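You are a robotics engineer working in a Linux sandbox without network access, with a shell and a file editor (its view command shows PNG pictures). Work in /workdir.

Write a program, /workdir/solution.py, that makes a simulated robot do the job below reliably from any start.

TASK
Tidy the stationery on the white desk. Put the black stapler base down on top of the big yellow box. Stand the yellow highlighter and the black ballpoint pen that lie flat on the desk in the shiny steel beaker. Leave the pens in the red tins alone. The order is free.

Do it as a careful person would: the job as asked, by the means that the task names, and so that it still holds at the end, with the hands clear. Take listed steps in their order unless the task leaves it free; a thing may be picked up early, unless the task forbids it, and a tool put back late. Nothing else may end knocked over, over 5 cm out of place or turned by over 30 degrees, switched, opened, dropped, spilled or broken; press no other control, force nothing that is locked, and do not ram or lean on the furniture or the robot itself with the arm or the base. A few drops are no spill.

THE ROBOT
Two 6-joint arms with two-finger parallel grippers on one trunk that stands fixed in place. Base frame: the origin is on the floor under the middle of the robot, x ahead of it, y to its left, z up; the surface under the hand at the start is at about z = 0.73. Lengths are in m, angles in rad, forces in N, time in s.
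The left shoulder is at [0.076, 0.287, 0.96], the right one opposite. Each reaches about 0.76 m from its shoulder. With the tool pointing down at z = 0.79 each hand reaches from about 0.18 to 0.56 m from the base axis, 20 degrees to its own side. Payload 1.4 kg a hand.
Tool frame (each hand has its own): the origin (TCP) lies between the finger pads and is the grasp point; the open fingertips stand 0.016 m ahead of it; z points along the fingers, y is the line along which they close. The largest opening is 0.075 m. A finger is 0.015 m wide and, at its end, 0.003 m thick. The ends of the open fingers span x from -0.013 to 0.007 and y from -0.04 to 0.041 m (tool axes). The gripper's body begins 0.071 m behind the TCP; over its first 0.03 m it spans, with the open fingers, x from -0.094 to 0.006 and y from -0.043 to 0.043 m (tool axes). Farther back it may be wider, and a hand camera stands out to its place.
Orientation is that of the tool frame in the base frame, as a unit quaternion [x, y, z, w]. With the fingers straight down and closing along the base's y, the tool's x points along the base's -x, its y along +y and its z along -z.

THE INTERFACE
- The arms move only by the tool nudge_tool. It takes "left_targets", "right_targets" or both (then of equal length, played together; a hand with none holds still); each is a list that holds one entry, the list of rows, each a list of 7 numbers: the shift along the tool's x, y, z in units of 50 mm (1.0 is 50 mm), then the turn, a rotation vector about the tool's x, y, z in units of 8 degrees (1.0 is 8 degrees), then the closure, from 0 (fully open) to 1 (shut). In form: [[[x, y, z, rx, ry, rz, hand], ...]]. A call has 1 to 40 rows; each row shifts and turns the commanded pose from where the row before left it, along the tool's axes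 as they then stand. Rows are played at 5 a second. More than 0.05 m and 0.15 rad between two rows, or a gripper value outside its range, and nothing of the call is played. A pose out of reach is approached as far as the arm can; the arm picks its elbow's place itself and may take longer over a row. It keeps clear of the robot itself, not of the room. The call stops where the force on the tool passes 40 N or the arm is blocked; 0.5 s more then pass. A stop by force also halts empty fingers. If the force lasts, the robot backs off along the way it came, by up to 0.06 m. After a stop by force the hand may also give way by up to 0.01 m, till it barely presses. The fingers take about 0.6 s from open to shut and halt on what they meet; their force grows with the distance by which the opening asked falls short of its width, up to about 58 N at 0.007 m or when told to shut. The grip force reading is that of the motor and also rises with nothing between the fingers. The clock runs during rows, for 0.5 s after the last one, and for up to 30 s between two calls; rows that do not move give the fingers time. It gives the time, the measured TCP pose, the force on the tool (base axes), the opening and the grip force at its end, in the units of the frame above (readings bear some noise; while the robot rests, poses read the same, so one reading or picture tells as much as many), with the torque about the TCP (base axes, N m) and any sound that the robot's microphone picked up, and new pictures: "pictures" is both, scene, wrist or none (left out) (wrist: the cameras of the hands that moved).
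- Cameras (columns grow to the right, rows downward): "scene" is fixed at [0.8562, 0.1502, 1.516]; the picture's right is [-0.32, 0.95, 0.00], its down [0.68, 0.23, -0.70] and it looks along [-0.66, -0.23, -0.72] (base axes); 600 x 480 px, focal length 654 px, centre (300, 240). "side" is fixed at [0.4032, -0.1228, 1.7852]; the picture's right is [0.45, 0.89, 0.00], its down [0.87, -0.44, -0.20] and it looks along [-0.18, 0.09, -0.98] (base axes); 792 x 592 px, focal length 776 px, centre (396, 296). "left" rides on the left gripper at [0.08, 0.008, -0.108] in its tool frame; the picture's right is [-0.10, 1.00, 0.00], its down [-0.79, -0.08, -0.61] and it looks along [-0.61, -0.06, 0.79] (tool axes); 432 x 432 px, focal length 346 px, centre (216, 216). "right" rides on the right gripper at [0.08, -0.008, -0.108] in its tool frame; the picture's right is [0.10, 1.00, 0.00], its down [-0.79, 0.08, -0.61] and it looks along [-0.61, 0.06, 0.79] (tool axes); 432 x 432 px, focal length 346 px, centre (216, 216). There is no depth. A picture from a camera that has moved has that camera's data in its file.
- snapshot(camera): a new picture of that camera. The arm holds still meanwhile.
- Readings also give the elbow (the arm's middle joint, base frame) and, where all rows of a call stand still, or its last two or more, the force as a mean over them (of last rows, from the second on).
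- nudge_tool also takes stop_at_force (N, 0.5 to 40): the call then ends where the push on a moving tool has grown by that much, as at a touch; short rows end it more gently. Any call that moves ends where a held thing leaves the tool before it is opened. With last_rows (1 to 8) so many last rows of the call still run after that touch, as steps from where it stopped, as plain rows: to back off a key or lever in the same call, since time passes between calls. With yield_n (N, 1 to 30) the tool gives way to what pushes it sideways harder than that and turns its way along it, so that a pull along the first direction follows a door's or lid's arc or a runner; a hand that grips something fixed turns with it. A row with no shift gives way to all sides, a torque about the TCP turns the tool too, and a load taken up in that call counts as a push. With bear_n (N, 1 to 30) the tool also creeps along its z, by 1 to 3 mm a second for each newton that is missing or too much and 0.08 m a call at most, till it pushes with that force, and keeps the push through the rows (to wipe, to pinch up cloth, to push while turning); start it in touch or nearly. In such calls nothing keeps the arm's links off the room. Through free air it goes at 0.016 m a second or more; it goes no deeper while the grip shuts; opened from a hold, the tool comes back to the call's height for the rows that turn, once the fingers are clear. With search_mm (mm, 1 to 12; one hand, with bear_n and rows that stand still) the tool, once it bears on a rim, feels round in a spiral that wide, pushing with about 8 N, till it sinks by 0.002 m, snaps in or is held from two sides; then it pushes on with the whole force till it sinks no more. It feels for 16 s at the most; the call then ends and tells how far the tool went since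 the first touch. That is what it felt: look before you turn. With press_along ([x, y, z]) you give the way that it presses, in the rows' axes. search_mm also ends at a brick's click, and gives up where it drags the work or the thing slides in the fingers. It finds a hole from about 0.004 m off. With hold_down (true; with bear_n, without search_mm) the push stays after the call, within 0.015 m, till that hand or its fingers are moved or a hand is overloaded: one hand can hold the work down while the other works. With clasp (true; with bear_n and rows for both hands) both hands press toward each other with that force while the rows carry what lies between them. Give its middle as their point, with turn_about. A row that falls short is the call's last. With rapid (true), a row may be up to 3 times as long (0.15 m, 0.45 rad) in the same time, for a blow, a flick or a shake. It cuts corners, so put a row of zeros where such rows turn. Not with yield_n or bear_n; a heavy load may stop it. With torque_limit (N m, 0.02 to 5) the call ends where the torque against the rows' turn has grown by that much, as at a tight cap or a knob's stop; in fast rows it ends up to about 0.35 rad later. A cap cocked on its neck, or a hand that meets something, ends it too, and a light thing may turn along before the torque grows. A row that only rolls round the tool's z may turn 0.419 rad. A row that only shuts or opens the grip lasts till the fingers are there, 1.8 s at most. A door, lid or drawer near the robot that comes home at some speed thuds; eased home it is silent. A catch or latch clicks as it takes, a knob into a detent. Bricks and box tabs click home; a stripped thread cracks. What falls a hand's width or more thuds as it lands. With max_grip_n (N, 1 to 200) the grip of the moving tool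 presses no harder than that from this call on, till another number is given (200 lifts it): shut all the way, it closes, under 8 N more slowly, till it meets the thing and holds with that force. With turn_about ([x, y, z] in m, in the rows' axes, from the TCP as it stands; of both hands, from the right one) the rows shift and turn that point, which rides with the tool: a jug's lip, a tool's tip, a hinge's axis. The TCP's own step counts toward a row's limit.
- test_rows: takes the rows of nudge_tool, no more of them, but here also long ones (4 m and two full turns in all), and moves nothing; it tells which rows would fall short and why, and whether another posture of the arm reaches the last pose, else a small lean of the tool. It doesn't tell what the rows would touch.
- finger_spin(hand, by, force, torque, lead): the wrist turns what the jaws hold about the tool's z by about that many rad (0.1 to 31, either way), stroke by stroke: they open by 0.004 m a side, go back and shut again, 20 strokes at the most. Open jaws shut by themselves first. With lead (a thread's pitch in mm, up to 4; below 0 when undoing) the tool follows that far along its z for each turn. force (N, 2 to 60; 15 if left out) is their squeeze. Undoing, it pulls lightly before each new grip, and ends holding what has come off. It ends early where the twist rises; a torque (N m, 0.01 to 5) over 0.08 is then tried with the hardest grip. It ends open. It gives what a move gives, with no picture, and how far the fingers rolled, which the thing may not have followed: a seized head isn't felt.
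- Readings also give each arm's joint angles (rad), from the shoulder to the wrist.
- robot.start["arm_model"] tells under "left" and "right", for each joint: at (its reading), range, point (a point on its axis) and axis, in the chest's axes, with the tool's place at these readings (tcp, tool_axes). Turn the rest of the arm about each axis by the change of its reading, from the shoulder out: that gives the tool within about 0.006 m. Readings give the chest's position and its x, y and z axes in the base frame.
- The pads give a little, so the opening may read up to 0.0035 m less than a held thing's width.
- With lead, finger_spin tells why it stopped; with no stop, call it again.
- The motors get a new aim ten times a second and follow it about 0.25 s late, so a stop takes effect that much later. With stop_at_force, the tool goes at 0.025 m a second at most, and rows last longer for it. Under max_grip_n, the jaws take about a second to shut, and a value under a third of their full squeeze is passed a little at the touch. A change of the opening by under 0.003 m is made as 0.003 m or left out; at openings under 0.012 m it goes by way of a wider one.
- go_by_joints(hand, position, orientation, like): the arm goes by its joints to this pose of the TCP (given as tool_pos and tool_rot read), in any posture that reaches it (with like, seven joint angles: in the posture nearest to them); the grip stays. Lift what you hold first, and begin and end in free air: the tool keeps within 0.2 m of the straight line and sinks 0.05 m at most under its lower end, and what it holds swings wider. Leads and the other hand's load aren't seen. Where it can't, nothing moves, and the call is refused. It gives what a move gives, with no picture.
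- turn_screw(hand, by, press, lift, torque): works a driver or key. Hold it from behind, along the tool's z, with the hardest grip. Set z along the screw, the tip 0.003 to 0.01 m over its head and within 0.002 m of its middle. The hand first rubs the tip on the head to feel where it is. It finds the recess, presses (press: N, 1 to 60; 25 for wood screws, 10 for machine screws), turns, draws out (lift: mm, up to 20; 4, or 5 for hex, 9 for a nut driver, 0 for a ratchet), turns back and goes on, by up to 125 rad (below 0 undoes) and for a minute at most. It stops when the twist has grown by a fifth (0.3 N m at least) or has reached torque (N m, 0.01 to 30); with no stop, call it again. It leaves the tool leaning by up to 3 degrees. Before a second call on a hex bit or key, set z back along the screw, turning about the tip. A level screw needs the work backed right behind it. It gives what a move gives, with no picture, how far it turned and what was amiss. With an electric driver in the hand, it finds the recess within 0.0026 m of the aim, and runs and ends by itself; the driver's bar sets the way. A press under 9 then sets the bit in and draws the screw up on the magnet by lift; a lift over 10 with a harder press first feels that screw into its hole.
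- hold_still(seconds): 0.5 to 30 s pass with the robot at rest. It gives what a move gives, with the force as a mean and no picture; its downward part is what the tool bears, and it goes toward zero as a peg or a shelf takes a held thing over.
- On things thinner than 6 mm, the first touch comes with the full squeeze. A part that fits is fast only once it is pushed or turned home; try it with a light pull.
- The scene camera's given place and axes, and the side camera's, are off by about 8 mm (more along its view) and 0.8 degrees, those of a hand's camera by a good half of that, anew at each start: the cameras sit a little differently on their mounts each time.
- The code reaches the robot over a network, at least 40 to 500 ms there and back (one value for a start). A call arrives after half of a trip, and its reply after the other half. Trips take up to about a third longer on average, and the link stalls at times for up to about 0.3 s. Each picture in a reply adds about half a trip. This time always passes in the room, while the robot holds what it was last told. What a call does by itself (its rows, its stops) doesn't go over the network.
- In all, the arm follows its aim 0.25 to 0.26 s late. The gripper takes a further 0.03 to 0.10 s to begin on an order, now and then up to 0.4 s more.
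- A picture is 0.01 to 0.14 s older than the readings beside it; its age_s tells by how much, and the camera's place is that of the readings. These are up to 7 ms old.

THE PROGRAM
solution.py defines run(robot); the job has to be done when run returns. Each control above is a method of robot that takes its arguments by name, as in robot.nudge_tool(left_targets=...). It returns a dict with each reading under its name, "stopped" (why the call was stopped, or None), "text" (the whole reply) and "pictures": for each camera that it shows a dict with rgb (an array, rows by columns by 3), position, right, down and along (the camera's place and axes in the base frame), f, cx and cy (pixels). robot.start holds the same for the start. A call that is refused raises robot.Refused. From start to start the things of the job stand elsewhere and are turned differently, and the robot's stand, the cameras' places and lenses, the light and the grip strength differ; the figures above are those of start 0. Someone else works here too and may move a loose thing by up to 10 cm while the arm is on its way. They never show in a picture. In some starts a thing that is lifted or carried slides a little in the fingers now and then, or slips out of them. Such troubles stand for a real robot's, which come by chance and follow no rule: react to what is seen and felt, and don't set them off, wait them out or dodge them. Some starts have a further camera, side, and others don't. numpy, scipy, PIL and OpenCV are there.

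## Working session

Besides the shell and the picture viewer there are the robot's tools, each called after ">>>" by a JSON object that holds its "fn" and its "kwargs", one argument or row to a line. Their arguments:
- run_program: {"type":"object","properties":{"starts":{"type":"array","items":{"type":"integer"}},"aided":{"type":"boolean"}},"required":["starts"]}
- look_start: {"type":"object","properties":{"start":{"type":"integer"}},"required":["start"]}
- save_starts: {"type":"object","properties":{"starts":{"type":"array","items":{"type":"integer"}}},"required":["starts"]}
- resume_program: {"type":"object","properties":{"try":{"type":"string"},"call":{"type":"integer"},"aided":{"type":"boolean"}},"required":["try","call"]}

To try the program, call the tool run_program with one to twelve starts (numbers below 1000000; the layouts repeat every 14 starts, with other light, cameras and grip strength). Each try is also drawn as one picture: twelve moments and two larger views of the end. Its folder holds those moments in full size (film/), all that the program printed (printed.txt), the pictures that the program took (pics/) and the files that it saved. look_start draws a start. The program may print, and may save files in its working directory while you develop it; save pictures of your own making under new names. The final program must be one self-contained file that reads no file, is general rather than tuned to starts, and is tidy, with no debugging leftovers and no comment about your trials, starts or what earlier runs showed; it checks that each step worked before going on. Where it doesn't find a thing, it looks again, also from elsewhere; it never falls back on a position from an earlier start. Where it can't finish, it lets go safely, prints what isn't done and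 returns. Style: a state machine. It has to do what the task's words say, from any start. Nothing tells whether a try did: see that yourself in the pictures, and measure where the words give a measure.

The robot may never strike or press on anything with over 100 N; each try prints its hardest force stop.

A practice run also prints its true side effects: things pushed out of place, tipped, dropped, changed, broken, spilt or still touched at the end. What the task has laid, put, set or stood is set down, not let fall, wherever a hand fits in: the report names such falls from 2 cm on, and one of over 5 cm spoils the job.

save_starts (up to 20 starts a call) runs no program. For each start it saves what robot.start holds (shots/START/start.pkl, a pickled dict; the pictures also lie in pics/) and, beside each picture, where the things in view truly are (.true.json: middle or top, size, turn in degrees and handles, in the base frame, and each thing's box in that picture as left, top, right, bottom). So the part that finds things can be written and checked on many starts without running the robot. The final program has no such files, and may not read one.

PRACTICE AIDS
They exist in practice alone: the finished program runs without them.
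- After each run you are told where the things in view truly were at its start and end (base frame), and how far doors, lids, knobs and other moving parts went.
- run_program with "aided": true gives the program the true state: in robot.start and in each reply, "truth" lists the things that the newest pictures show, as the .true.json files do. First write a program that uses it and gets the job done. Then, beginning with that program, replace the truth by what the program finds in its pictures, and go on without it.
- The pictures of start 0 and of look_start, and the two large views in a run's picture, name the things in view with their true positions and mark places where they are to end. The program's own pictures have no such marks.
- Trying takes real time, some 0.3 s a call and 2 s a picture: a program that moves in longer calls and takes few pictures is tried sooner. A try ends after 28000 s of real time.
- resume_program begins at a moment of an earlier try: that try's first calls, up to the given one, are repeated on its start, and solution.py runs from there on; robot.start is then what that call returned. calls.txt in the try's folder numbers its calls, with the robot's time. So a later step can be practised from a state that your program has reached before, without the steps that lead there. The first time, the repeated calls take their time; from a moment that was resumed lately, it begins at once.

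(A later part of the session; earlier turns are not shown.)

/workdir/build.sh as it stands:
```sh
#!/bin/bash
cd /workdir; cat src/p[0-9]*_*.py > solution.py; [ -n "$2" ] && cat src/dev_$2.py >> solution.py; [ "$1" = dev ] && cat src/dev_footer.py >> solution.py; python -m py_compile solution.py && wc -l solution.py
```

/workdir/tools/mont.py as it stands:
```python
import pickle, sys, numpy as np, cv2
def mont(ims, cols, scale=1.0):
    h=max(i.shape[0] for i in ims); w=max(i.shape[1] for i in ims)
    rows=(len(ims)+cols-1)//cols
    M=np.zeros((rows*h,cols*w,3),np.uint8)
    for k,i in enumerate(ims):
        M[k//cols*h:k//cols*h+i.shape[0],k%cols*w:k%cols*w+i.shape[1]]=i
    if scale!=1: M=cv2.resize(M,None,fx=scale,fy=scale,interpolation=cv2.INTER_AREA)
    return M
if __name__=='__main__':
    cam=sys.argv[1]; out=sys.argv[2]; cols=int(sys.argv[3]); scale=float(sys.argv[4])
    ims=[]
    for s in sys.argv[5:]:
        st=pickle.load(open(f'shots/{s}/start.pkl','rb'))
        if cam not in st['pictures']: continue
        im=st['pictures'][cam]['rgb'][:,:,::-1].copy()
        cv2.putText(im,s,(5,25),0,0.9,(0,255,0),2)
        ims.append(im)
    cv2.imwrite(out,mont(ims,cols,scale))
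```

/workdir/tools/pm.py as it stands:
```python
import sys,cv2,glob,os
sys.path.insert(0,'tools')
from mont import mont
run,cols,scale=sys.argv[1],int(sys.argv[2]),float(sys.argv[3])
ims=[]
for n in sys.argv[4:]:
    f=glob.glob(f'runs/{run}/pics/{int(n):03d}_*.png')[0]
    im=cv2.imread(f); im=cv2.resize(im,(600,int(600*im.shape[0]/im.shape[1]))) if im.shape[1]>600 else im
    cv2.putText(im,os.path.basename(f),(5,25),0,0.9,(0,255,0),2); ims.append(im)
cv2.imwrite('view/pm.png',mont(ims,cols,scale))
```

>>> {"fn": "run_program", "kwargs": {
  "starts": [119,120,121,122,123,124,125]
}}

```text
start 119: the program ran to its end; ended at 233 s after 159 calls; force stops 0; side effects: none; picture: runs/031_start119/film.png
truly, at the start (base frame, m): stapler middle [0.308, -0.041, 0.746], turned -180.0 degrees; photo paper box middle [0.309, 0.314, 0.755], turned 12.0 degrees; highlighter middle [0.42, -0.24, 0.739], turned -150.0 degrees; steel beaker middle [0.444, -0.04, 0.785], turned -11.0 degrees; ballpoint pen middle [0.457, 0.241, 0.735], turned -75.0 degrees; computer mouse middle [0.54, -0.24, 0.749], turned -10.0 degrees; document folder middle [0.4, -0.498, 0.747], turned -88.0 degrees; document folder middle [0.4, -0.498, 0.74], turned -89.0 degrees; document folder middle [0.4, -0.498, 0.733], turned -91.0 degrees; sticky note pad middle [0.5, -0.5, 0.755], turned -65.0 degrees; lid middle [0.68, -0.335, 0.833], turned -90.0 degrees; stapler arm middle [0.307, -0.041, 0.771], turned to -0.0 degrees (shut 0.0, open 9.0); keyboard right key middle [0.542, -0.076, 0.743], slid to -0.0 (shut 0.0, open 0.003); glue bottle middle [0.68, -0.335, 0.784], turned -90.0 degrees; keyboard down key middle [0.563, -0.075, 0.743], slid to -0.0 (shut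 0.0, open 0.003); pencil middle [0.699, -0.378, 0.819], turned 94.0 degrees
truly, at the end (base frame, m): stapler middle [0.313, 0.316, 0.796], turned -138.0 degrees; photo paper box middle [0.309, 0.314, 0.755], turned 12.0 degrees; highlighter middle [0.434, -0.033, 0.791], turned 77.0 degrees; steel beaker middle [0.444, -0.04, 0.785], turned -11.0 degrees; ballpoint pen middle [0.447, -0.06, 0.803], turned -36.0 degrees; stapler arm middle [0.312, 0.315, 0.821], turned to -0.0 degrees (shut 0.0, open 9.0); document folder middle [0.4, -0.498, 0.747], turned -88.0 degrees; document folder middle [0.4, -0.498, 0.74], turned -89.0 degrees; document folder middle [0.4, -0.498, 0.733], turned -91.0 degrees; sticky note pad middle [0.5, -0.5, 0.755], turned -65.0 degrees
truly, parts that move: stapler arm turns from 0 (shut) to 9 (open) degrees: -0 at the start, -0 to -0 on the way, -0 at the end; keyboard right key slides from 0 (shut) to 3 (open) mm: -0 at the start, -0 to -0 on the way, -0 at the end; keyboard down key slides from 0 (shut) to 3 (open) mm: -0 at the start, -0 to -0 on the way, -0 at the end; keyboard ctrl key slides from 0 (shut) to 3 (open) mm: -0 at the start, -0 to -0 on the way, -0 at the end; keyboard shift key slides from 0 (shut) to 3 (open) mm: -0 at the start, -0 to -0 on the way, -0 at the end; keyboard fn key slides from 0 (shut) to 3 (open) mm: -0 at the start, -0 to -0 on the way, -0 at the end; keyboard caps key slides from 0 (shut) to 3 (open) mm: -0 at the start, -0 to -0 on the way, -0 at the end; keyboard y key slides from 0 (shut) to 3 (open) mm: -0 at the start, -0 to -0 on the way, -0 at the end

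start 120: the program ran to its end; ended at 222 s after 155 calls; force stops 0; side effects: none; picture: runs/031_start120/film.png
truly, at the start (base frame, m): stapler middle [0.305, 0.027, 0.746], turned -85.0 degrees; photo paper box middle [0.392, 0.31, 0.755], turned -104.0 degrees; highlighter middle [0.393, -0.232, 0.739], turned 171.0 degrees; steel beaker middle [0.486, 0.002, 0.785], turned -6.0 degrees; ballpoint pen middle [0.571, 0.345, 0.735], turned -74.0 degrees; computer mouse middle [0.59, -0.24, 0.749], turned -10.0 degrees; document folder middle [0.45, -0.498, 0.747], turned -88.0 degrees; document folder middle [0.45, -0.498, 0.74], turned -89.0 degrees; document folder middle [0.45, -0.498, 0.733], turned -91.0 degrees; sticky note pad middle [0.55, -0.5, 0.755], turned -65.0 degrees; keyboard right key middle [0.592, -0.076, 0.743], slid to -0.0 (shut 0.0, open 0.003); lid middle [0.73, -0.335, 0.833], turned -90.0 degrees; keyboard down key middle [0.613, -0.075, 0.743], slid to -0.0 (shut 0.0, open 0.003); stapler arm middle [0.305, 0.026, 0.771], turned to -0.0 degrees (shut 0.0, open 9.0); glue bottle middle [0.73, -0.335, 0.784], turned -90.0 degrees; keyboard left key middle [0.591, -0.038, 0.743], slid to -0.0 (shut 0.0, open 0.003)
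truly, at the end (base frame, m): stapler middle [0.392, 0.308, 0.796], turned -104.0 degrees; photo paper box middle [0.392, 0.31, 0.755], turned -104.0 degrees; highlighter middle [0.496, -0.007, 0.792], turned 165.0 degrees; steel beaker middle [0.486, 0.002, 0.785], turned -6.0 degrees; ballpoint pen middle [0.475, -0.015, 0.802], turned -80.0 degrees; stapler arm middle [0.391, 0.307, 0.821], turned to -0.0 degrees (shut 0.0, open 9.0); document folder middle [0.45, -0.498, 0.747], turned -88.0 degrees; document folder middle [0.45, -0.498, 0.74], turned -89.0 degrees; document folder middle [0.45, -0.498, 0.733], turned -91.0 degrees; sticky note pad middle [0.55, -0.5, 0.755], turned -65.0 degrees
truly, parts that move: keyboard right key slides from 0 (shut) to 3 (open) mm: -0 at the start, -0 to -0 on the way, -0 at the end; keyboard down key slides from 0 (shut) to 3 (open) mm: -0 at the start, -0 to -0 on the way, -0 at the end; stapler arm turns from 0 (shut) to 9 (open) degrees: -0 at the start, -0 to 0.7 on the way, -0 at the end; keyboard left key slides from 0 (shut) to 3 (open) mm: -0 at the start, -0 to -0 on the way, -0 at the end; keyboard ctrl key slides from 0 (shut) to 3 (open) mm: -0 at the start, -0 to -0 on the way, -0 at the end; keyboard fn key slides from 0 (shut) to 3 (open) mm: -0 at the start, -0 to -0 on the way, -0 at the end; keyboard shift key slides from 0 (shut) to 3 (open) mm: -0 at the start, -0 to -0 on the way, -0 at the end; keyboard caps key slides from 0 (shut) to 3 (open) mm: -0 at the start, -0 to -0 on the way, -0 at the end

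start 121: the program ran to its end; ended at 285 s after 192 calls; force stops 0; side effects: none; picture: runs/031_start121/film.png
truly, at the start (base frame, m): stapler middle [0.433, 0.023, 0.746], turned -94.0 degrees; photo paper box middle [0.351, 0.195, 0.755], turned 176.0 degrees; highlighter middle [0.407, -0.29, 0.739], turned 44.0 degrees; steel beaker middle [0.427, -0.158, 0.785], turned -28.0 degrees; ballpoint pen middle [0.562, 0.228, 0.735], turned 20.0 degrees; computer mouse middle [0.59, -0.29, 0.749], turned -10.0 degrees; document folder middle [0.45, -0.548, 0.747], turned -88.0 degrees; keyboard ctrl key middle [0.583, 0.128, 0.743], slid to -0.0 (shut 0.0, open 0.003); document folder middle [0.45, -0.548, 0.74], turned -89.0 degrees; document folder middle [0.45, -0.548, 0.733], turned -91.0 degrees; keyboard right key middle [0.592, -0.126, 0.743], slid to -0.0 (shut 0.0, open 0.003); stapler arm middle [0.433, 0.022, 0.771], turned to -0.0 degrees (shut 0.0, open 9.0); keyboard fn key middle [0.584, 0.099, 0.743], slid to -0.0 (shut 0.0, open 0.003); keyboard shift key middle [0.605, 0.119, 0.743], slid to -0.0 (shut 0.0, open 0.003); keyboard down key middle [0.613, -0.125, 0.743], slid to -0.0 (shut 0.0, open 0.003); keyboard caps key middle [0.626, 0.125, 0.743], slid to -0.0 (shut 0.0, open 0.003)
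truly, at the end (base frame, m): stapler middle [0.35, 0.194, 0.796], turned -3.0 degrees; photo paper box middle [0.351, 0.195, 0.755], turned 176.0 degrees; highlighter middle [0.414, -0.162, 0.791], turned 64.0 degrees; steel beaker middle [0.427, -0.158, 0.785], turned -28.0 degrees; ballpoint pen middle [0.425, -0.18, 0.803], turned 68.0 degrees; document folder middle [0.45, -0.548, 0.747], turned -88.0 degrees; document folder middle [0.45, -0.548, 0.74], turned -89.0 degrees; document folder middle [0.45, -0.548, 0.733], turned -91.0 degrees; stapler arm middle [0.352, 0.194, 0.821], turned to -0.0 degrees (shut 0.0, open 9.0); sticky note pad middle [0.55, -0.55, 0.755], turned -65.0 degrees; thick envelope middle [0.4, 0.765, 0.744], turned -93.0 degrees; notebook middle [0.39, 0.788, 0.736], turned -90.0 degrees
truly, parts that move: keyboard ctrl key slides from 0 (shut) to 3 (open) mm: -0 at the start, -0 to -0 on the way, -0 at the end; keyboard right key slides from 0 (shut) to 3 (open) mm: -0 at the start, -0 to -0 on the way, -0 at the end; stapler arm turns from 0 (shut) to 9 (open) degrees: -0 at the start, -0 to 0.7 on the way, -0 at the end; keyboard fn key slides from 0 (shut) to 3 (open) mm: -0 at the start, -0 to -0 on the way, -0 at the end; keyboard shift key slides from 0 (shut) to 3 (open) mm: -0 at the start, -0 to -0 on the way, -0 at the end; keyboard down key slides from 0 (shut) to 3 (open) mm: -0 at the start, -0 to -0 on the way, -0 at the end; keyboard caps key slides from 0 (shut) to 3 (open) mm: -0 at the start, -0 to -0 on the way, -0 at the end; keyboard left key slides from 0 (shut) to 3 (open) mm: -0 at the start, -0 to -0 on the way, -0 at the end
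Trouble: there is no way to put down the ballpoint pen.

start 122: the program ran to its end; ended at 198 s after 143 calls; force stops 0; side effects: none; picture: runs/031_start122/film.png
truly, at the start (base frame, m): stapler middle [0.361, 0.018, 0.746], turned 27.0 degrees; photo paper box middle [0.358, 0.238, 0.755], turned 78.0 degrees; highlighter middle [0.469, -0.218, 0.739], turned 20.0 degrees; steel beaker middle [0.374, -0.109, 0.785], turned -133.0 degrees; ballpoint pen middle [0.572, 0.257, 0.735], turned -118.0 degrees; stapler arm middle [0.362, 0.019, 0.771], turned to -0.0 degrees (shut 0.0, open 9.0); keyboard left key middle [0.591, -0.088, 0.743], slid to -0.0 (shut 0.0, open 0.003); keyboard right key middle [0.592, -0.126, 0.743], slid to -0.0 (shut 0.0, open 0.003); keyboard ctrl key middle [0.584, 0.128, 0.743], slid to -0.0 (shut 0.0, open 0.003); keyboard fn key middle [0.585, 0.099, 0.743], slid to -0.0 (shut 0.0, open 0.003); keyboard alt key middle [0.586, 0.07, 0.743], slid to -0.0 (shut 0.0, open 0.003); keyboard space key middle [0.588, -0.006, 0.743], slid to -0.0 (shut 0.0, open 0.003)
truly, at the end (base frame, m): stapler middle [0.36, 0.237, 0.796], turned 79.0 degrees; photo paper box middle [0.358, 0.238, 0.755], turned 78.0 degrees; highlighter middle [0.375, -0.113, 0.792], turned -5.0 degrees; steel beaker middle [0.374, -0.109, 0.785], turned -133.0 degrees; ballpoint pen middle [0.364, -0.129, 0.803], turned -66.0 degrees; stapler arm middle [0.36, 0.238, 0.821], turned to -0.0 degrees (shut 0.0, open 9.0); document folder middle [0.45, -0.548, 0.747], turned -88.0 degrees; document folder middle [0.45, -0.548, 0.74], turned -90.0 degrees; document folder middle [0.45, -0.548, 0.733], turned -91.0 degrees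; thick envelope middle [0.4, 0.765, 0.744], turned -93.0 degrees; sticky note pad middle [0.55, -0.55, 0.755], turned -65.0 degrees; notebook middle [0.39, 0.788, 0.736], turned -90.0 degrees
truly, parts that move: stapler arm turns from 0 (shut) to 9 (open) degrees: -0 at the start, -0 to -0 on the way, -0 at the end; keyboard left key slides from 0 (shut) to 3 (open) mm: -0 at the start, -0 to -0 on the way, -0 at the end; keyboard right key slides from 0 (shut) to 3 (open) mm: -0 at the start, -0 to -0 on the way, -0 at the end; keyboard ctrl key slides from 0 (shut) to 3 (open) mm: -0 at the start, -0 to -0 on the way, -0 at the end; keyboard fn key slides from 0 (shut) to 3 (open) mm: -0 at the start, -0 to -0 on the way, -0 at the end; keyboard alt key slides from 0 (shut) to 3 (open) mm: -0 at the start, -0 to -0 on the way, -0 at the end; keyboard space key slides from 0 (shut) to 3 (open) mm: -0 at the start, -0 to -0 on the way, -0 at the end; keyboard shift key slides from 0 (shut) to 3 (open) mm: -0 at the start, -0 to -0 on the way, -0 at the end

start 123: the program ran to its end; ended at 204 s after 143 calls; force stops 0; side effects: none; picture: runs/031_start123/film.png
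truly, at the start (base frame, m): stapler middle [0.325, -0.016, 0.746], turned -123.0 degrees; photo paper box middle [0.317, 0.296, 0.755], turned 155.0 degrees; highlighter middle [0.38, -0.21, 0.739], turned -173.0 degrees; steel beaker middle [0.442, -0.085, 0.785], turned 88.0 degrees; ballpoint pen middle [0.482, 0.227, 0.735], turned -98.0 degrees; stapler arm middle [0.324, -0.017, 0.771], turned to -0.0 degrees (shut 0.0, open 9.0); keyboard ctrl key middle [0.534, 0.128, 0.743], slid to -0.0 (shut 0.0, open 0.003); keyboard left key middle [0.541, -0.088, 0.743], slid to -0.0 (shut 0.0, open 0.003); keyboard fn key middle [0.535, 0.099, 0.743], slid to -0.0 (shut 0.0, open 0.003); keyboard right key middle [0.542, -0.126, 0.743], slid to -0.0 (shut 0.0, open 0.003); keyboard alt key middle [0.536, 0.07, 0.743], slid to -0.0 (shut 0.0, open 0.003); keyboard space key middle [0.538, -0.006, 0.743], slid to -0.0 (shut 0.0, open 0.003); keyboard shift key middle [0.555, 0.119, 0.743], slid to -0.0 (shut 0.0, open 0.003); keyboard up key middle [0.562, -0.087, 0.743], slid to -0.0 (shut 0.0, open 0.003); keyboard dot key middle [0.561, -0.054, 0.743], slid to -0.0 (shut 0.0, open 0.003); keyboard down key middle [0.563, -0.126, 0.743], slid to -0.0 (shut 0.0, open 0.003)
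truly, at the end (base frame, m): stapler middle [0.318, 0.3, 0.796], turned -25.0 degrees; photo paper box middle [0.317, 0.296, 0.755], turned 155.0 degrees; highlighter middle [0.451, -0.093, 0.792], turned -94.0 degrees; steel beaker middle [0.441, -0.083, 0.785], turned 87.0 degrees; ballpoint pen middle [0.455, -0.075, 0.801], turned -16.0 degrees; stapler arm middle [0.319, 0.299, 0.821], turned to -0.0 degrees (shut 0.0, open 9.0); document folder middle [0.4, -0.548, 0.747], turned -88.0 degrees; document folder middle [0.4, -0.548, 0.74], turned -90.0 degrees; document folder middle [0.4, -0.548, 0.733], turned -91.0 degrees; sticky note pad middle [0.5, -0.55, 0.755], turned -65.0 degrees; thick envelope middle [0.35, 0.765, 0.744], turned -93.0 degrees; notebook middle [0.34, 0.788, 0.736], turned -90.0 degrees
truly, parts that move: stapler arm turns from 0 (shut) to 9 (open) degrees: -0 at the start, -0 to -0 on the way, -0 at the end; keyboard ctrl key slides from 0 (shut) to 3 (open) mm: -0 at the start, -0 to -0 on the way, -0 at the end; keyboard left key slides from 0 (shut) to 3 (open) mm: -0 at the start, -0 to -0 on the way, -0 at the end; keyboard fn key slides from 0 (shut) to 3 (open) mm: -0 at the start, -0 to -0 on the way, -0 at the end; keyboard right key slides from 0 (shut) to 3 (open) mm: -0 at the start, -0 to -0 on the way, -0 at the end; keyboard alt key slides from 0 (shut) to 3 (open) mm: -0 at the start, -0 to -0 on the way, -0 at the end; keyboard space key slides from 0 (shut) to 3 (open) mm: -0 at the start, -0 to -0 on the way, -0 at the end; keyboard shift key slides from 0 (shut) to 3 (open) mm: -0 at the start, -0 to -0 on the way, -0 at the end

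start 124: the program ran to its end; ended at 243 s after 163 calls; force stops 0; side effects: none; picture: runs/031_start124/film.png
truly, at the start (base frame, m): stapler middle [0.305, -0.008, 0.746], turned -2.0 degrees; photo paper box middle [0.351, 0.248, 0.755], turned 31.0 degrees; highlighter middle [0.422, -0.176, 0.739], turned -2.0 degrees; steel beaker middle [0.453, -0.032, 0.785], turned 178.0 degrees; ballpoint pen middle [0.523, 0.243, 0.735], turned -94.0 degrees; computer mouse middle [0.54, -0.29, 0.749], turned -10.0 degrees; keyboard right key middle [0.542, -0.126, 0.743], slid to -0.0 (shut 0.0, open 0.003); keyboard down key middle [0.563, -0.125, 0.743], slid to -0.0 (shut 0.0, open 0.003); document folder middle [0.4, -0.548, 0.747], turned -88.0 degrees; document folder middle [0.4, -0.548, 0.74], turned -89.0 degrees; document folder middle [0.4, -0.548, 0.733], turned -91.0 degrees; keyboard left key middle [0.541, -0.088, 0.743], slid to -0.0 (shut 0.0, open 0.003); enter key middle [0.595, -0.124, 0.743], slid to -0.0 (shut 0.0, open 0.003); sticky note pad middle [0.5, -0.55, 0.755], turned -65.0 degrees; lid middle [0.68, -0.385, 0.833], turned -90.0 degrees; keyboard up key middle [0.562, -0.087, 0.743], slid to -0.0 (shut 0.0, open 0.003)
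truly, at the end (base frame, m): stapler middle [0.349, 0.247, 0.796], turned 30.0 degrees; photo paper box middle [0.351, 0.248, 0.755], turned 31.0 degrees; highlighter middle [0.455, -0.047, 0.792], turned 132.0 degrees; steel beaker middle [0.453, -0.032, 0.785], turned 178.0 degrees; ballpoint pen middle [0.442, -0.042, 0.801], turned -101.0 degrees; document folder middle [0.4, -0.548, 0.747], turned -88.0 degrees; document folder middle [0.4, -0.548, 0.74], turned -89.0 degrees; stapler arm middle [0.35, 0.248, 0.821], turned to -0.0 degrees (shut 0.0, open 9.0); document folder middle [0.4, -0.548, 0.733], turned -91.0 degrees; sticky note pad middle [0.5, -0.55, 0.755], turned -65.0 degrees; thick envelope middle [0.35, 0.765, 0.744], turned -93.0 degrees; notebook middle [0.34, 0.788, 0.736], turned -90.0 degrees; headset middle [0.599, 0.548, 0.759], turned -82.0 degrees
truly, parts that move: keyboard right key slides from 0 (shut) to 3 (open) mm: -0 at the start, -0 to -0 on the way, -0 at the end; keyboard down key slides from 0 (shut) to 3 (open) mm: -0 at the start, -0 to -0 on the way, -0 at the end; keyboard left key slides from 0 (shut) to 3 (open) mm: -0 at the start, -0 to -0 on the way, -0 at the end; enter key slides from 0 (shut) to 3 (open) mm: -0 at the start, -0 to -0 on the way, -0 at the end; keyboard up key slides from 0 (shut) to 3 (open) mm: -0 at the start, -0 to -0 on the way, -0 at the end; keyboard ctrl key slides from 0 (shut) to 3 (open) mm: -0 at the start, -0 to -0 on the way, -0 at the end; keyboard shift key slides from 0 (shut) to 3 (open) mm: -0 at the start, -0 to -0 on the way, -0 at the end; keyboard fn key slides from 0 (shut) to 3 (open) mm: -0 at the start, -0 to -0 on the way, -0 at the end

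start 125: the program ran to its end; ended at 360 s after 231 calls; force stops 0; side effects: none; picture: runs/031_start125/film.png
truly, at the start (base frame, m): stapler middle [0.354, 0.05, 0.746], turned -16.0 degrees; photo paper box middle [0.433, 0.305, 0.755], turned -15.0 degrees; highlighter middle [0.39, -0.184, 0.739], turned -116.0 degrees; steel beaker middle [0.451, -0.066, 0.785], turned -78.0 degrees; ballpoint pen middle [0.62, 0.187, 0.735], turned 176.0 degrees; computer mouse middle [0.59, -0.29, 0.749], turned -10.0 degrees; document folder middle [0.45, -0.548, 0.747], turned -88.0 degrees; document folder middle [0.45, -0.548, 0.74], turned -89.0 degrees; stapler arm middle [0.355, 0.05, 0.771], turned to -0.0 degrees (shut 0.0, open 9.0); document folder middle [0.45, -0.548, 0.733], turned -91.0 degrees; keyboard right key middle [0.592, -0.126, 0.743], slid to -0.0 (shut 0.0, open 0.003); keyboard down key middle [0.613, -0.125, 0.743], slid to -0.0 (shut 0.0, open 0.003); sticky note pad middle [0.55, -0.55, 0.755], turned -65.0 degrees; keyboard left key middle [0.591, -0.088, 0.743], slid to -0.0 (shut 0.0, open 0.003); keyboard up key middle [0.612, -0.087, 0.743], slid to -0.0 (shut 0.0, open 0.003); enter key middle [0.645, -0.124, 0.743], slid to -0.0 (shut 0.0, open 0.003)
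truly, at the end (base frame, m): stapler middle [0.433, 0.305, 0.796], turned -15.0 degrees; photo paper box middle [0.433, 0.305, 0.755], turned -15.0 degrees; highlighter middle [0.447, -0.063, 0.792], turned 48.0 degrees; steel beaker middle [0.451, -0.066, 0.785], turned -78.0 degrees; ballpoint pen middle [0.559, 0.096, 0.747], turned -161.0 degrees; stapler arm middle [0.435, 0.305, 0.821], turned to -0.0 degrees (shut 0.0, open 9.0); document folder middle [0.45, -0.548, 0.747], turned -88.0 degrees; document folder middle [0.45, -0.548, 0.74], turned -89.0 degrees; document folder middle [0.45, -0.548, 0.733], turned -91.0 degrees; thick envelope middle [0.4, 0.765, 0.744], turned -93.0 degrees; sticky note pad middle [0.55, -0.55, 0.755], turned -65.0 degrees; notebook middle [0.39, 0.788, 0.736], turned -90.0 degrees
truly, parts that move: stapler arm turns from 0 (shut) to 9 (open) degrees: -0 at the start, -0 to 0.3 on the way, -0 at the end; keyboard right key slides from 0 (shut) to 3 (open) mm: -0 at the start, -0 to -0 on the way, -0 at the end; keyboard down key slides from 0 (shut) to 3 (open) mm: -0 at the start, -0 to -0 on the way, -0 at the end; keyboard left key slides from 0 (shut) to 3 (open) mm: -0 at the start, -0 to -0 on the way, -0 at the end; keyboard up key slides from 0 (shut) to 3 (open) mm: -0 at the start, -0 to -0 on the way, -0 at the end; enter key slides from 0 (shut) to 3 (open) mm: -0 at the start, -0 to -0 on the way, -0 at the end; keyboard ctrl key slides from 0 (shut) to 3 (open) mm: -0 at the start, -0 to -0 on the way, -0 at the end; keyboard shift key slides from 0 (shut) to 3 (open) mm: -0 at the start, -0 to -0 on the way, -0 at the end
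Trouble: the left hand was stopped: stopped in row 5 (left hand): the held thing left the tool; the commanded pose is now the measured one.
Trouble: the left hand was stopped: stopped in row 11 (left hand): the held thing left the tool; the commanded pose is now the measured one.
```

View /workdir/runs/031_start125/film.png

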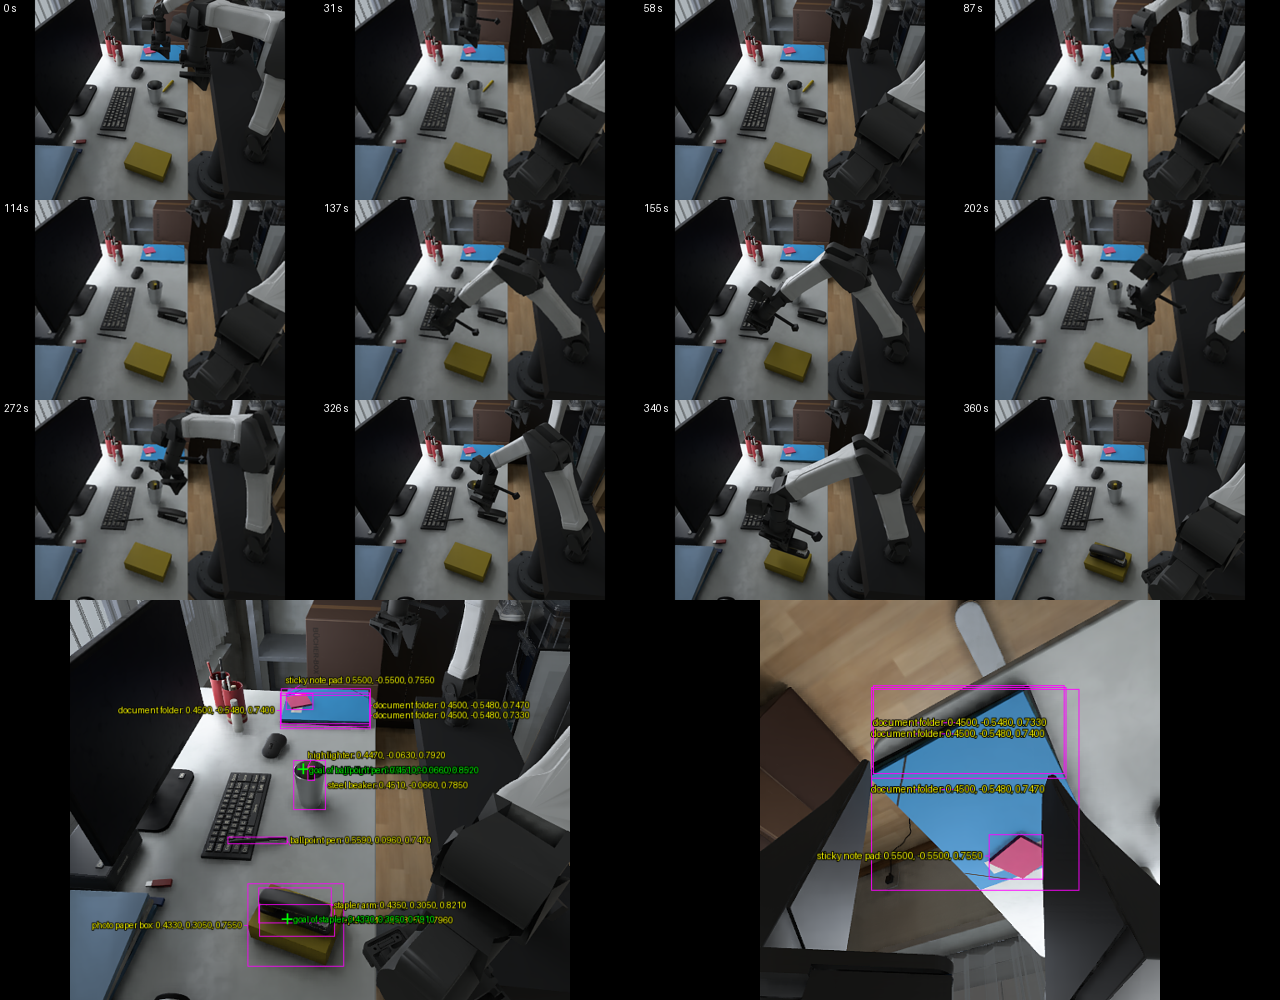

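```bash
cd /workdir; ls runs/031_start125/pics | grep png | tr '\n' ' ' | sed 's/.png//g'; awk '$4!="snapshot"{printf "%s:%s:%s ", $1,$2,substr($4,1,1)}' runs/031_start125/calls.txt; cat runs/031_start125/printed.txt
```

```text
000_left 000_right 000_scene 000_side 004_scene 005_side 007_left 010_left 012_left 015_left 017_left 020_left 022_left 026_right 028_right 031_right 033_right 036_right 038_right 040_right 043_scene 044_side 047_right 048_scene 049_side 051_right 052_scene 053_side 056_right 057_scene 058_side 065_right 066_scene 067_side 075_right 077_scene 078_side 084_right 087_scene 088_side 091_left 092_scene 093_side 095_left 096_scene 097_side 100_left 101_scene 102_side 114_scene 115_side 117_left 118_scene 119_side 121_left 122_scene 123_side 126_left 127_scene 128_side 141_scene 142_side 144_left 148_left 150_left 152_left 155_left 157_left 159_left 161_left 165_right 168_right 170_right 173_right 175_right 177_right 179_right 181_right 184_scene 185_side 187_left 191_left 193_left 195_left 197_left 200_left 202_left 204_left 207_right 211_right 213_right 215_right 217_right 219_right 222_right 224_right 226_scene 227_side 229_left 230_scene 231_side 233_left 234_scene 235_side 238_left 239_scene 240_side 245_left 246_scene 247_side 250_left 251_scene 252_side 257_left 259_scene 260_side 1:3.0:n 2:5.5:n 5:9.0:n 7:12.3:n 9:14.2:n 11:17.6:n 13:20.6:n 15:23.3:n 17:25.2:n 19:28.3:n 20:31.1:n 22:34.4:n 24:36.3:n 26:39.9:n 28:42.8:n 30:45.5:n 32:47.4:n 34:50.3:n 37:65.2:n 41:68.3:n 45:72.0:n 46:73.5:n 50:76.2:n 51:77.5:h 52:79.1:n 53:86.9:n 57:90.5:n 58:91.7:n 59:93.5:n 60:95.2:n 61:96.9:n 62:98.5:n 66:100.7:n 67:102.0:h 68:104.8:n 69:109.7:n 71:114.4:n 74:120.8:n 78:123.7:n 82:127.1:n 83:128.6:n 87:131.4:n 88:132.7:h 89:134.5:n 90:135.5:n 91:136.8:h 92:138.1:n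 93:139.3:h 94:141.1:n 95:145.1:n 98:151.2:n 102:154.3:n 106:157.7:n 107:159.2:n 111:162.2:n 112:163.4:h 113:165.1:n 114:168.7:n 115:169.8:n 116:171.0:h 117:172.3:n 118:173.5:h 119:176.3:n 120:180.5:n 123:186.2:n 125:191.0:n 126:193.7:n 128:197.0:n 130:198.9:n 132:202.4:n 134:205.3:n 136:208.0:n 138:209.9:n 140:212.2:n 141:216.8:n 143:221.5:n 144:224.1:n 146:227.4:n 148:229.3:n 150:232.8:n 152:235.7:n 154:238.6:n 156:240.5:n 158:242.8:n 161:252.8:n 163:257.6:n 164:260.3:n 166:263.6:n 168:265.4:n 170:268.9:n 172:271.8:n 174:274.6:n 176:276.4:n 178:279.1:n 179:283.7:n 181:288.4:n 182:291.1:n 184:294.4:n 186:296.3:n 188:299.8:n 190:302.6:n 192:305.4:n 194:307.4:n 196:310.0:n 199:322.4:n 203:325.2:n 207:328.4:n 208:329.9:n 212:332.8:n 213:334.1:h 214:335.8:n 215:339.9:n 219:343.9:n 220:345.6:n 224:348.7:n 225:349.9:h 226:352.0:n 227:355.0:n 229:359.5:n Trouble: the left hand was stopped: stopped in row 5 (left hand): the held thing left the tool; the commanded pose is now the measured one.
Trouble: the left hand was stopped: stopped in row 11 (left hand): the held thing left the tool; the commanded pose is now the measured one.
```

```bash
cd /workdir; python tools/pm.py 031_start125 4 0.7 141 142 144 148 150 152 187 207 226 227 259 260
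```

```text
(no output)
```

View /workdir/view/pm.png

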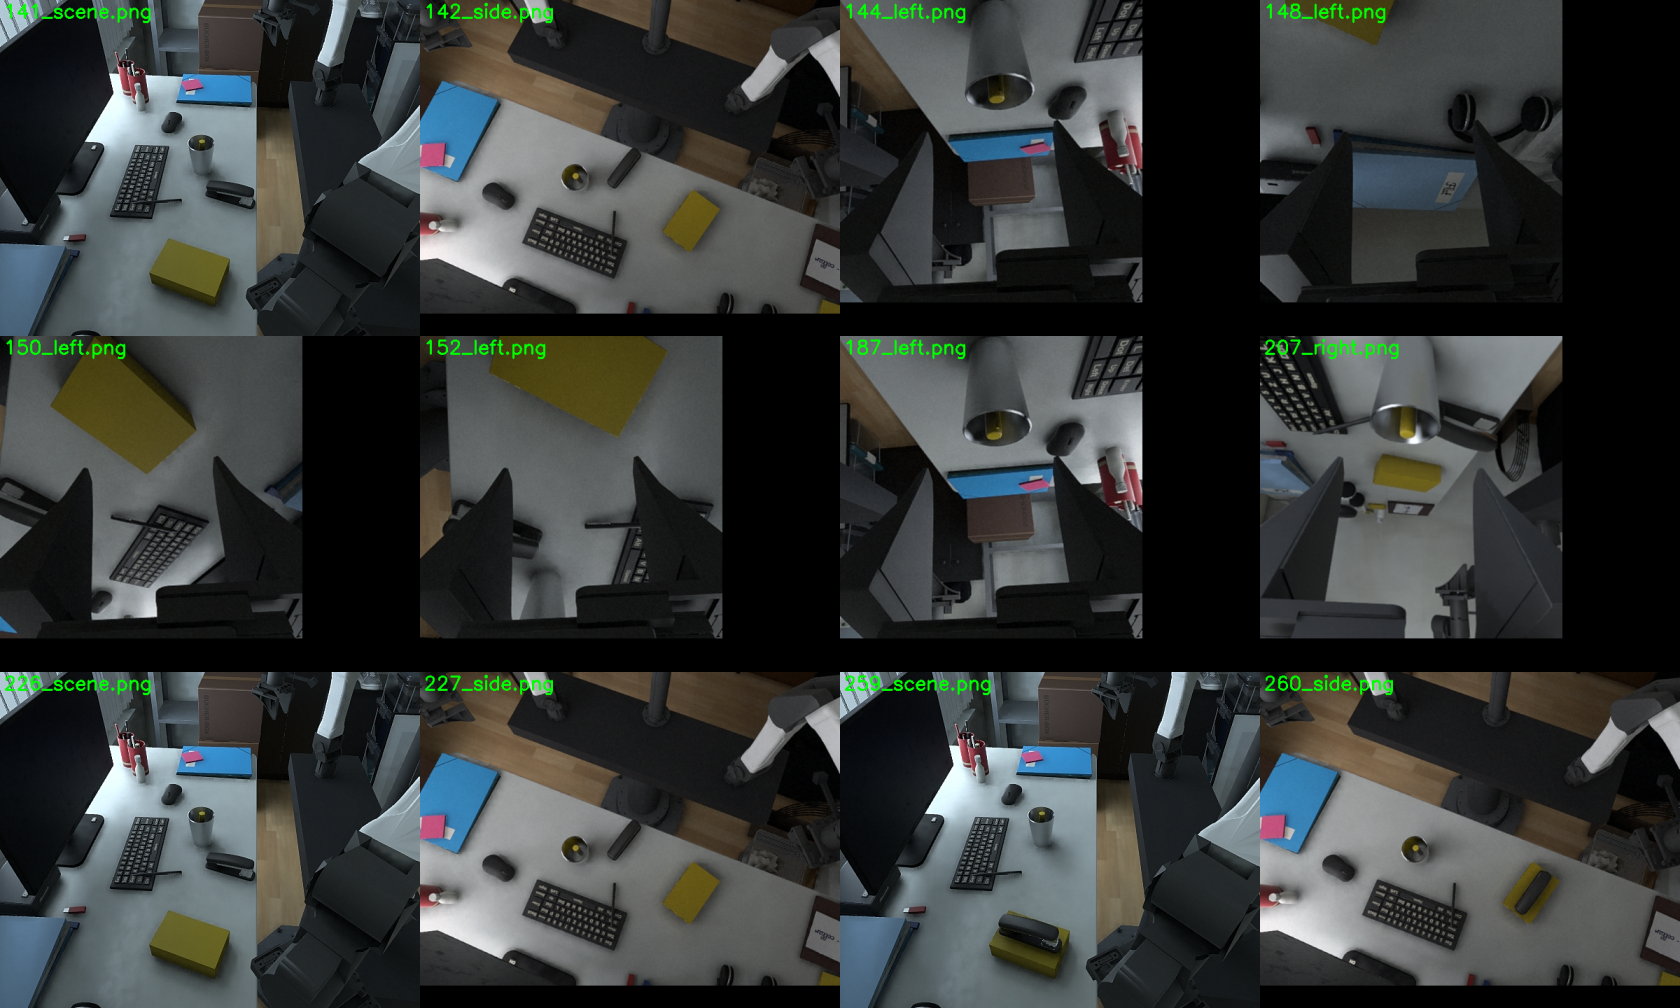

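```bash
cd /workdir; cat src/p3a_survey.py; cat src/dev_accident.py
```

```text
# ---------------------------------------------------------------------------- calibrating

FINGERTIPS = np.array([[0.0051, side * 0.0397, 0.0143] for side in (1, -1)])


def see_fingertips(views):
    """The pixels at which these pictures of one hand's camera show its open fingertips."""
    camera = Camera(views[0].given, *views[0].lens)
    mean = np.mean([np.minimum(view.grey / np.percentile(view.grey[:200], 75), 1) for view in views], 0)
    tips = []
    for finger in fingers(FULL_OPENING):
        tip = camera.project(finger[[2, 3]].mean(0))
        corner = np.round(tip).astype(int) - [20, 10]
        wedge = np.full((40, 40), 255, np.uint8)
        outline = np.round((camera.project(finger[:8]) - corner) * 16).astype(np.int32)
        cv2.fillConvexPoly(wedge, cv2.convexHull(outline), 0, cv2.LINE_AA, 4)
        near = cv2.getRectSubPix(mean.astype(np.float32), (140, 140), tuple(corner + 19.5))
        match = cv2.matchTemplate(near, wedge.astype(np.float32), cv2.TM_CCOEFF_NORMED)
        best = cv2.minMaxLoc(cv2.resize(match, None, fx=5, fy=5, interpolation=cv2.INTER_CUBIC))[3]
        tips.append(tip + (np.array(best) - 2) / 5 - 50)
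    return np.array(tips)


def agreeing(thing, sights, floor=DESK, where=WITHIN_REACH, least=1.0):
    """Looks for a thing in each picture. Gives the finds that agree best: (worth, view, pose)."""
    finds = []
    for view, mask in sights:
        for score, pose in spot(thing, view, mask, floor, where):
            result = fit_either_way(thing, pose, [(view, mask)])
            finds.append((score + result.quality, view, result.pose))
    finds.sort(key=lambda find: -find[0])
    groups = [[]]
    for _, _, middle in finds:
        group = {}
        for worth, view, pose in finds:
            parallel = thing is BEAKER or abs(pose.axes[:, 0] @ middle.axes[:, 0]) > 0.95
            if worth > least and parallel and length(pose.at - middle.at) < 0.07:
                group.setdefault(view, (worth, view, pose))
        groups.append(list(group.values()))
    return max(groups, key=lambda group: sum((worth - least) ** 2 for worth, _, _ in group[:4]))


def adjust(rig, poses, outlines, tips, tolerance):
    """Calibrates the rig and moves the things till all outlines and fingertips fit."""
    parts = [*rig.arms, *rig.fixed]
    spreads = [rig.spread(part) for part in parts] + [np.array([0.05, 0.05, 0.3])] * len(poses)
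    cuts = np.cumsum([len(spread) for spread in spreads])[:-1]
    views = list(dict.fromkeys(view for view, _, _ in outlines))

    def apply(guess):
        values = np.split(guess, cuts)
        for part, faults in zip(parts, values):
            rig.calibrate(part, faults)
        return {name: pose.slid(step) for (name, pose), step in zip(poses.items(), values[len(parts):])}

    def errors(guess):
        moved = apply(guess)
        cameras = {view: view.aimed() for view in views}
        return np.concatenate(
            [line.errors(cameras[view], moved[name]) for view, name, line in outlines]
            + [np.tile((view.mounted().project(FINGERTIPS) - seen).ravel(), 20) for view, seen in tips])

    start = np.concatenate([rig.faults(part) for part in parts] + [np.zeros(3 * len(poses))])
    return apply(solve(errors, start, np.concatenate(spreads), tolerance, rounds=3, trust=0.05))


def sights_of(thing, views, poses, below=DESK):
    """The views, each masked where the robot or other things, but those below, may hide this one."""
    others = [bulk(THINGS[name], pose) for name, pose in poses.items()
              if name != thing.name and not (name == BOX.name and below >= BOX_TOP)]
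    return [(view, view.without(others)) for view in views]


def calibrate(rig, views):
    """Finds the things in the survey's pictures and calibrates the rig on them."""
    poses, outlines = {}, []
    for name, thing in THINGS.items():
        sights = dict(sights_of(thing, views, {}))
        group = agreeing(thing, list(sights.items()))
        if group:
            poses[name] = group[0][2]
        for _, view, pose in group:
            if pose.axes[:, 0] @ poses[name].axes[:, 0] < 0:
                pose = fit(thing, pose.slid([0, 0, np.pi]), [(view, sights[view])]).pose
            if thing is BEAKER:
                pose = Pose(pose.at, poses[name].axes)
            outlines.append((view, name, trace(thing, pose, view, sights[view], 0.003)))
    tips = []
    for hand in rig.arms:
        own = [view for view in views if view.name == hand]
        tips.append((own[0], see_fingertips(own)))
    for tolerance in (30, 8, 2):
        poses = adjust(rig, poses, outlines, tips, tolerance)
    for reach in (0.006, 0.003):
        for view in views:
            view.refresh()
        outlines = []
        for name in poses:
            sights = sights_of(THINGS[name], views, poses)
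            poses[name] = fit_either_way(THINGS[name], poses[name], sights).pose
            outlines += [(view, name, trace(THINGS[name], poses[name], view, mask, reach))
                         for view, mask in sights]
        poses = adjust(rig, poses, outlines, tips, 1)
    for view in views:
        view.refresh()
    return poses


import os
ORDER = STAPLER,
_carry = Job.carry


def _accident(self):
    if getattr(self, 'dropped', 0):
        return _carry(self)
    self.dropped = 1
    seed = int(''.join(c for c in os.getcwd().split('start')[-1] if c.isdigit()) or 0)
    self.plan_stop()
    arm, driver = self.arm, self.driver
    path = plan_path(self.desk, arm, driver.joints(arm.name), arm.joints(self.stop.hover), driver.opening(arm.name), (self.thing, self.held))
    path = np.vstack([np.linspace(a, b, 6)[1:] for a, b in zip(path, path[1:])])
    box = self.desk.poses[BOX.name]
    out = [length(np.maximum(abs(box.inner(arm.pose(j).then(self.held).at))[:2] - BOX.size[:2] / 2, 0)) for j in path]
    k = int(np.argmax(np.array(out) < (0.004, 0.01, 0.02)[seed % 3]))
    driver.travel(arm.name, path[:k + 1], STEADY)
    driver.grip(arm.name, FULL_OPENING)
    self.rise(0.05)
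    raise Trouble('accident')


Job.carry = _accident
```

```bash
cd /workdir && ls && ls src tools && wc -l src/* solution.py && cat build.sh
```

```text
__pycache__
build.sh
pics
runs
shots
solution.py
src
start0
tools
view
src:
__pycache__
dev_accident.py
dev_footer.py
dev_probe.py
dev_tip.py
geo.py
p1_geometry.py
p2_vision.py
p3a_survey.py
p3b_finding.py
p4_planning.py
p5_driving.py
p6_job.py

tools:
calib.py
crops.py
desks.pkl
dv.sh
ed.py
entry.pkl
entry_views.pkl
fitarm.py
fitarm2.py
fitshape.py
grip.py
held.pkl
inhand.py
inhand2.py
kin0.py
lint.py
load.py
logm.py
mc.py
mc2.py
mc3.py
mk_desks.py
mk_entry.py
mk_held.py
mont.py
moves.py
pm.py
pnp.py
recm.py
slides.py
slides2.py
slips.py
solution_v25.py
solution_v31.py
src_v10
src_v19
src_v20
src_v25
src_v31
stap.py
states.sh
strain.py
summ.py
t_115.py
t_beak.py
t_body.py
t_body2.py
t_body3.py
t_cal.py
t_carry.py
t_crop.py
t_ends.py
t_entry.py
t_entry2.py
t_held.py
t_held2.py
t_lean.py
t_maps.py
t_none.py
t_others.py
t_over.py
t_path.py
t_plan.py
t_poses.py
t_route.py
t_shift.py
t_spot.py
t_stand.py
t_stand2.py
t_tips.py
timeline.py
vant.py
      0 src/__pycache__
     26 src/dev_accident.py
     58 src/dev_footer.py
     32 src/dev_probe.py
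     26 src/dev_tip.py
     50 src/geo.py
    259 src/p1_geometry.py
    282 src/p2_vision.py
    108 src/p3a_survey.py
    142 src/p3b_finding.py
    398 src/p4_planning.py
     88 src/p5_driving.py
    383 src/p6_job.py
   1660 solution.py
   3512 totalwc: src/__pycache__: Is a directory
```

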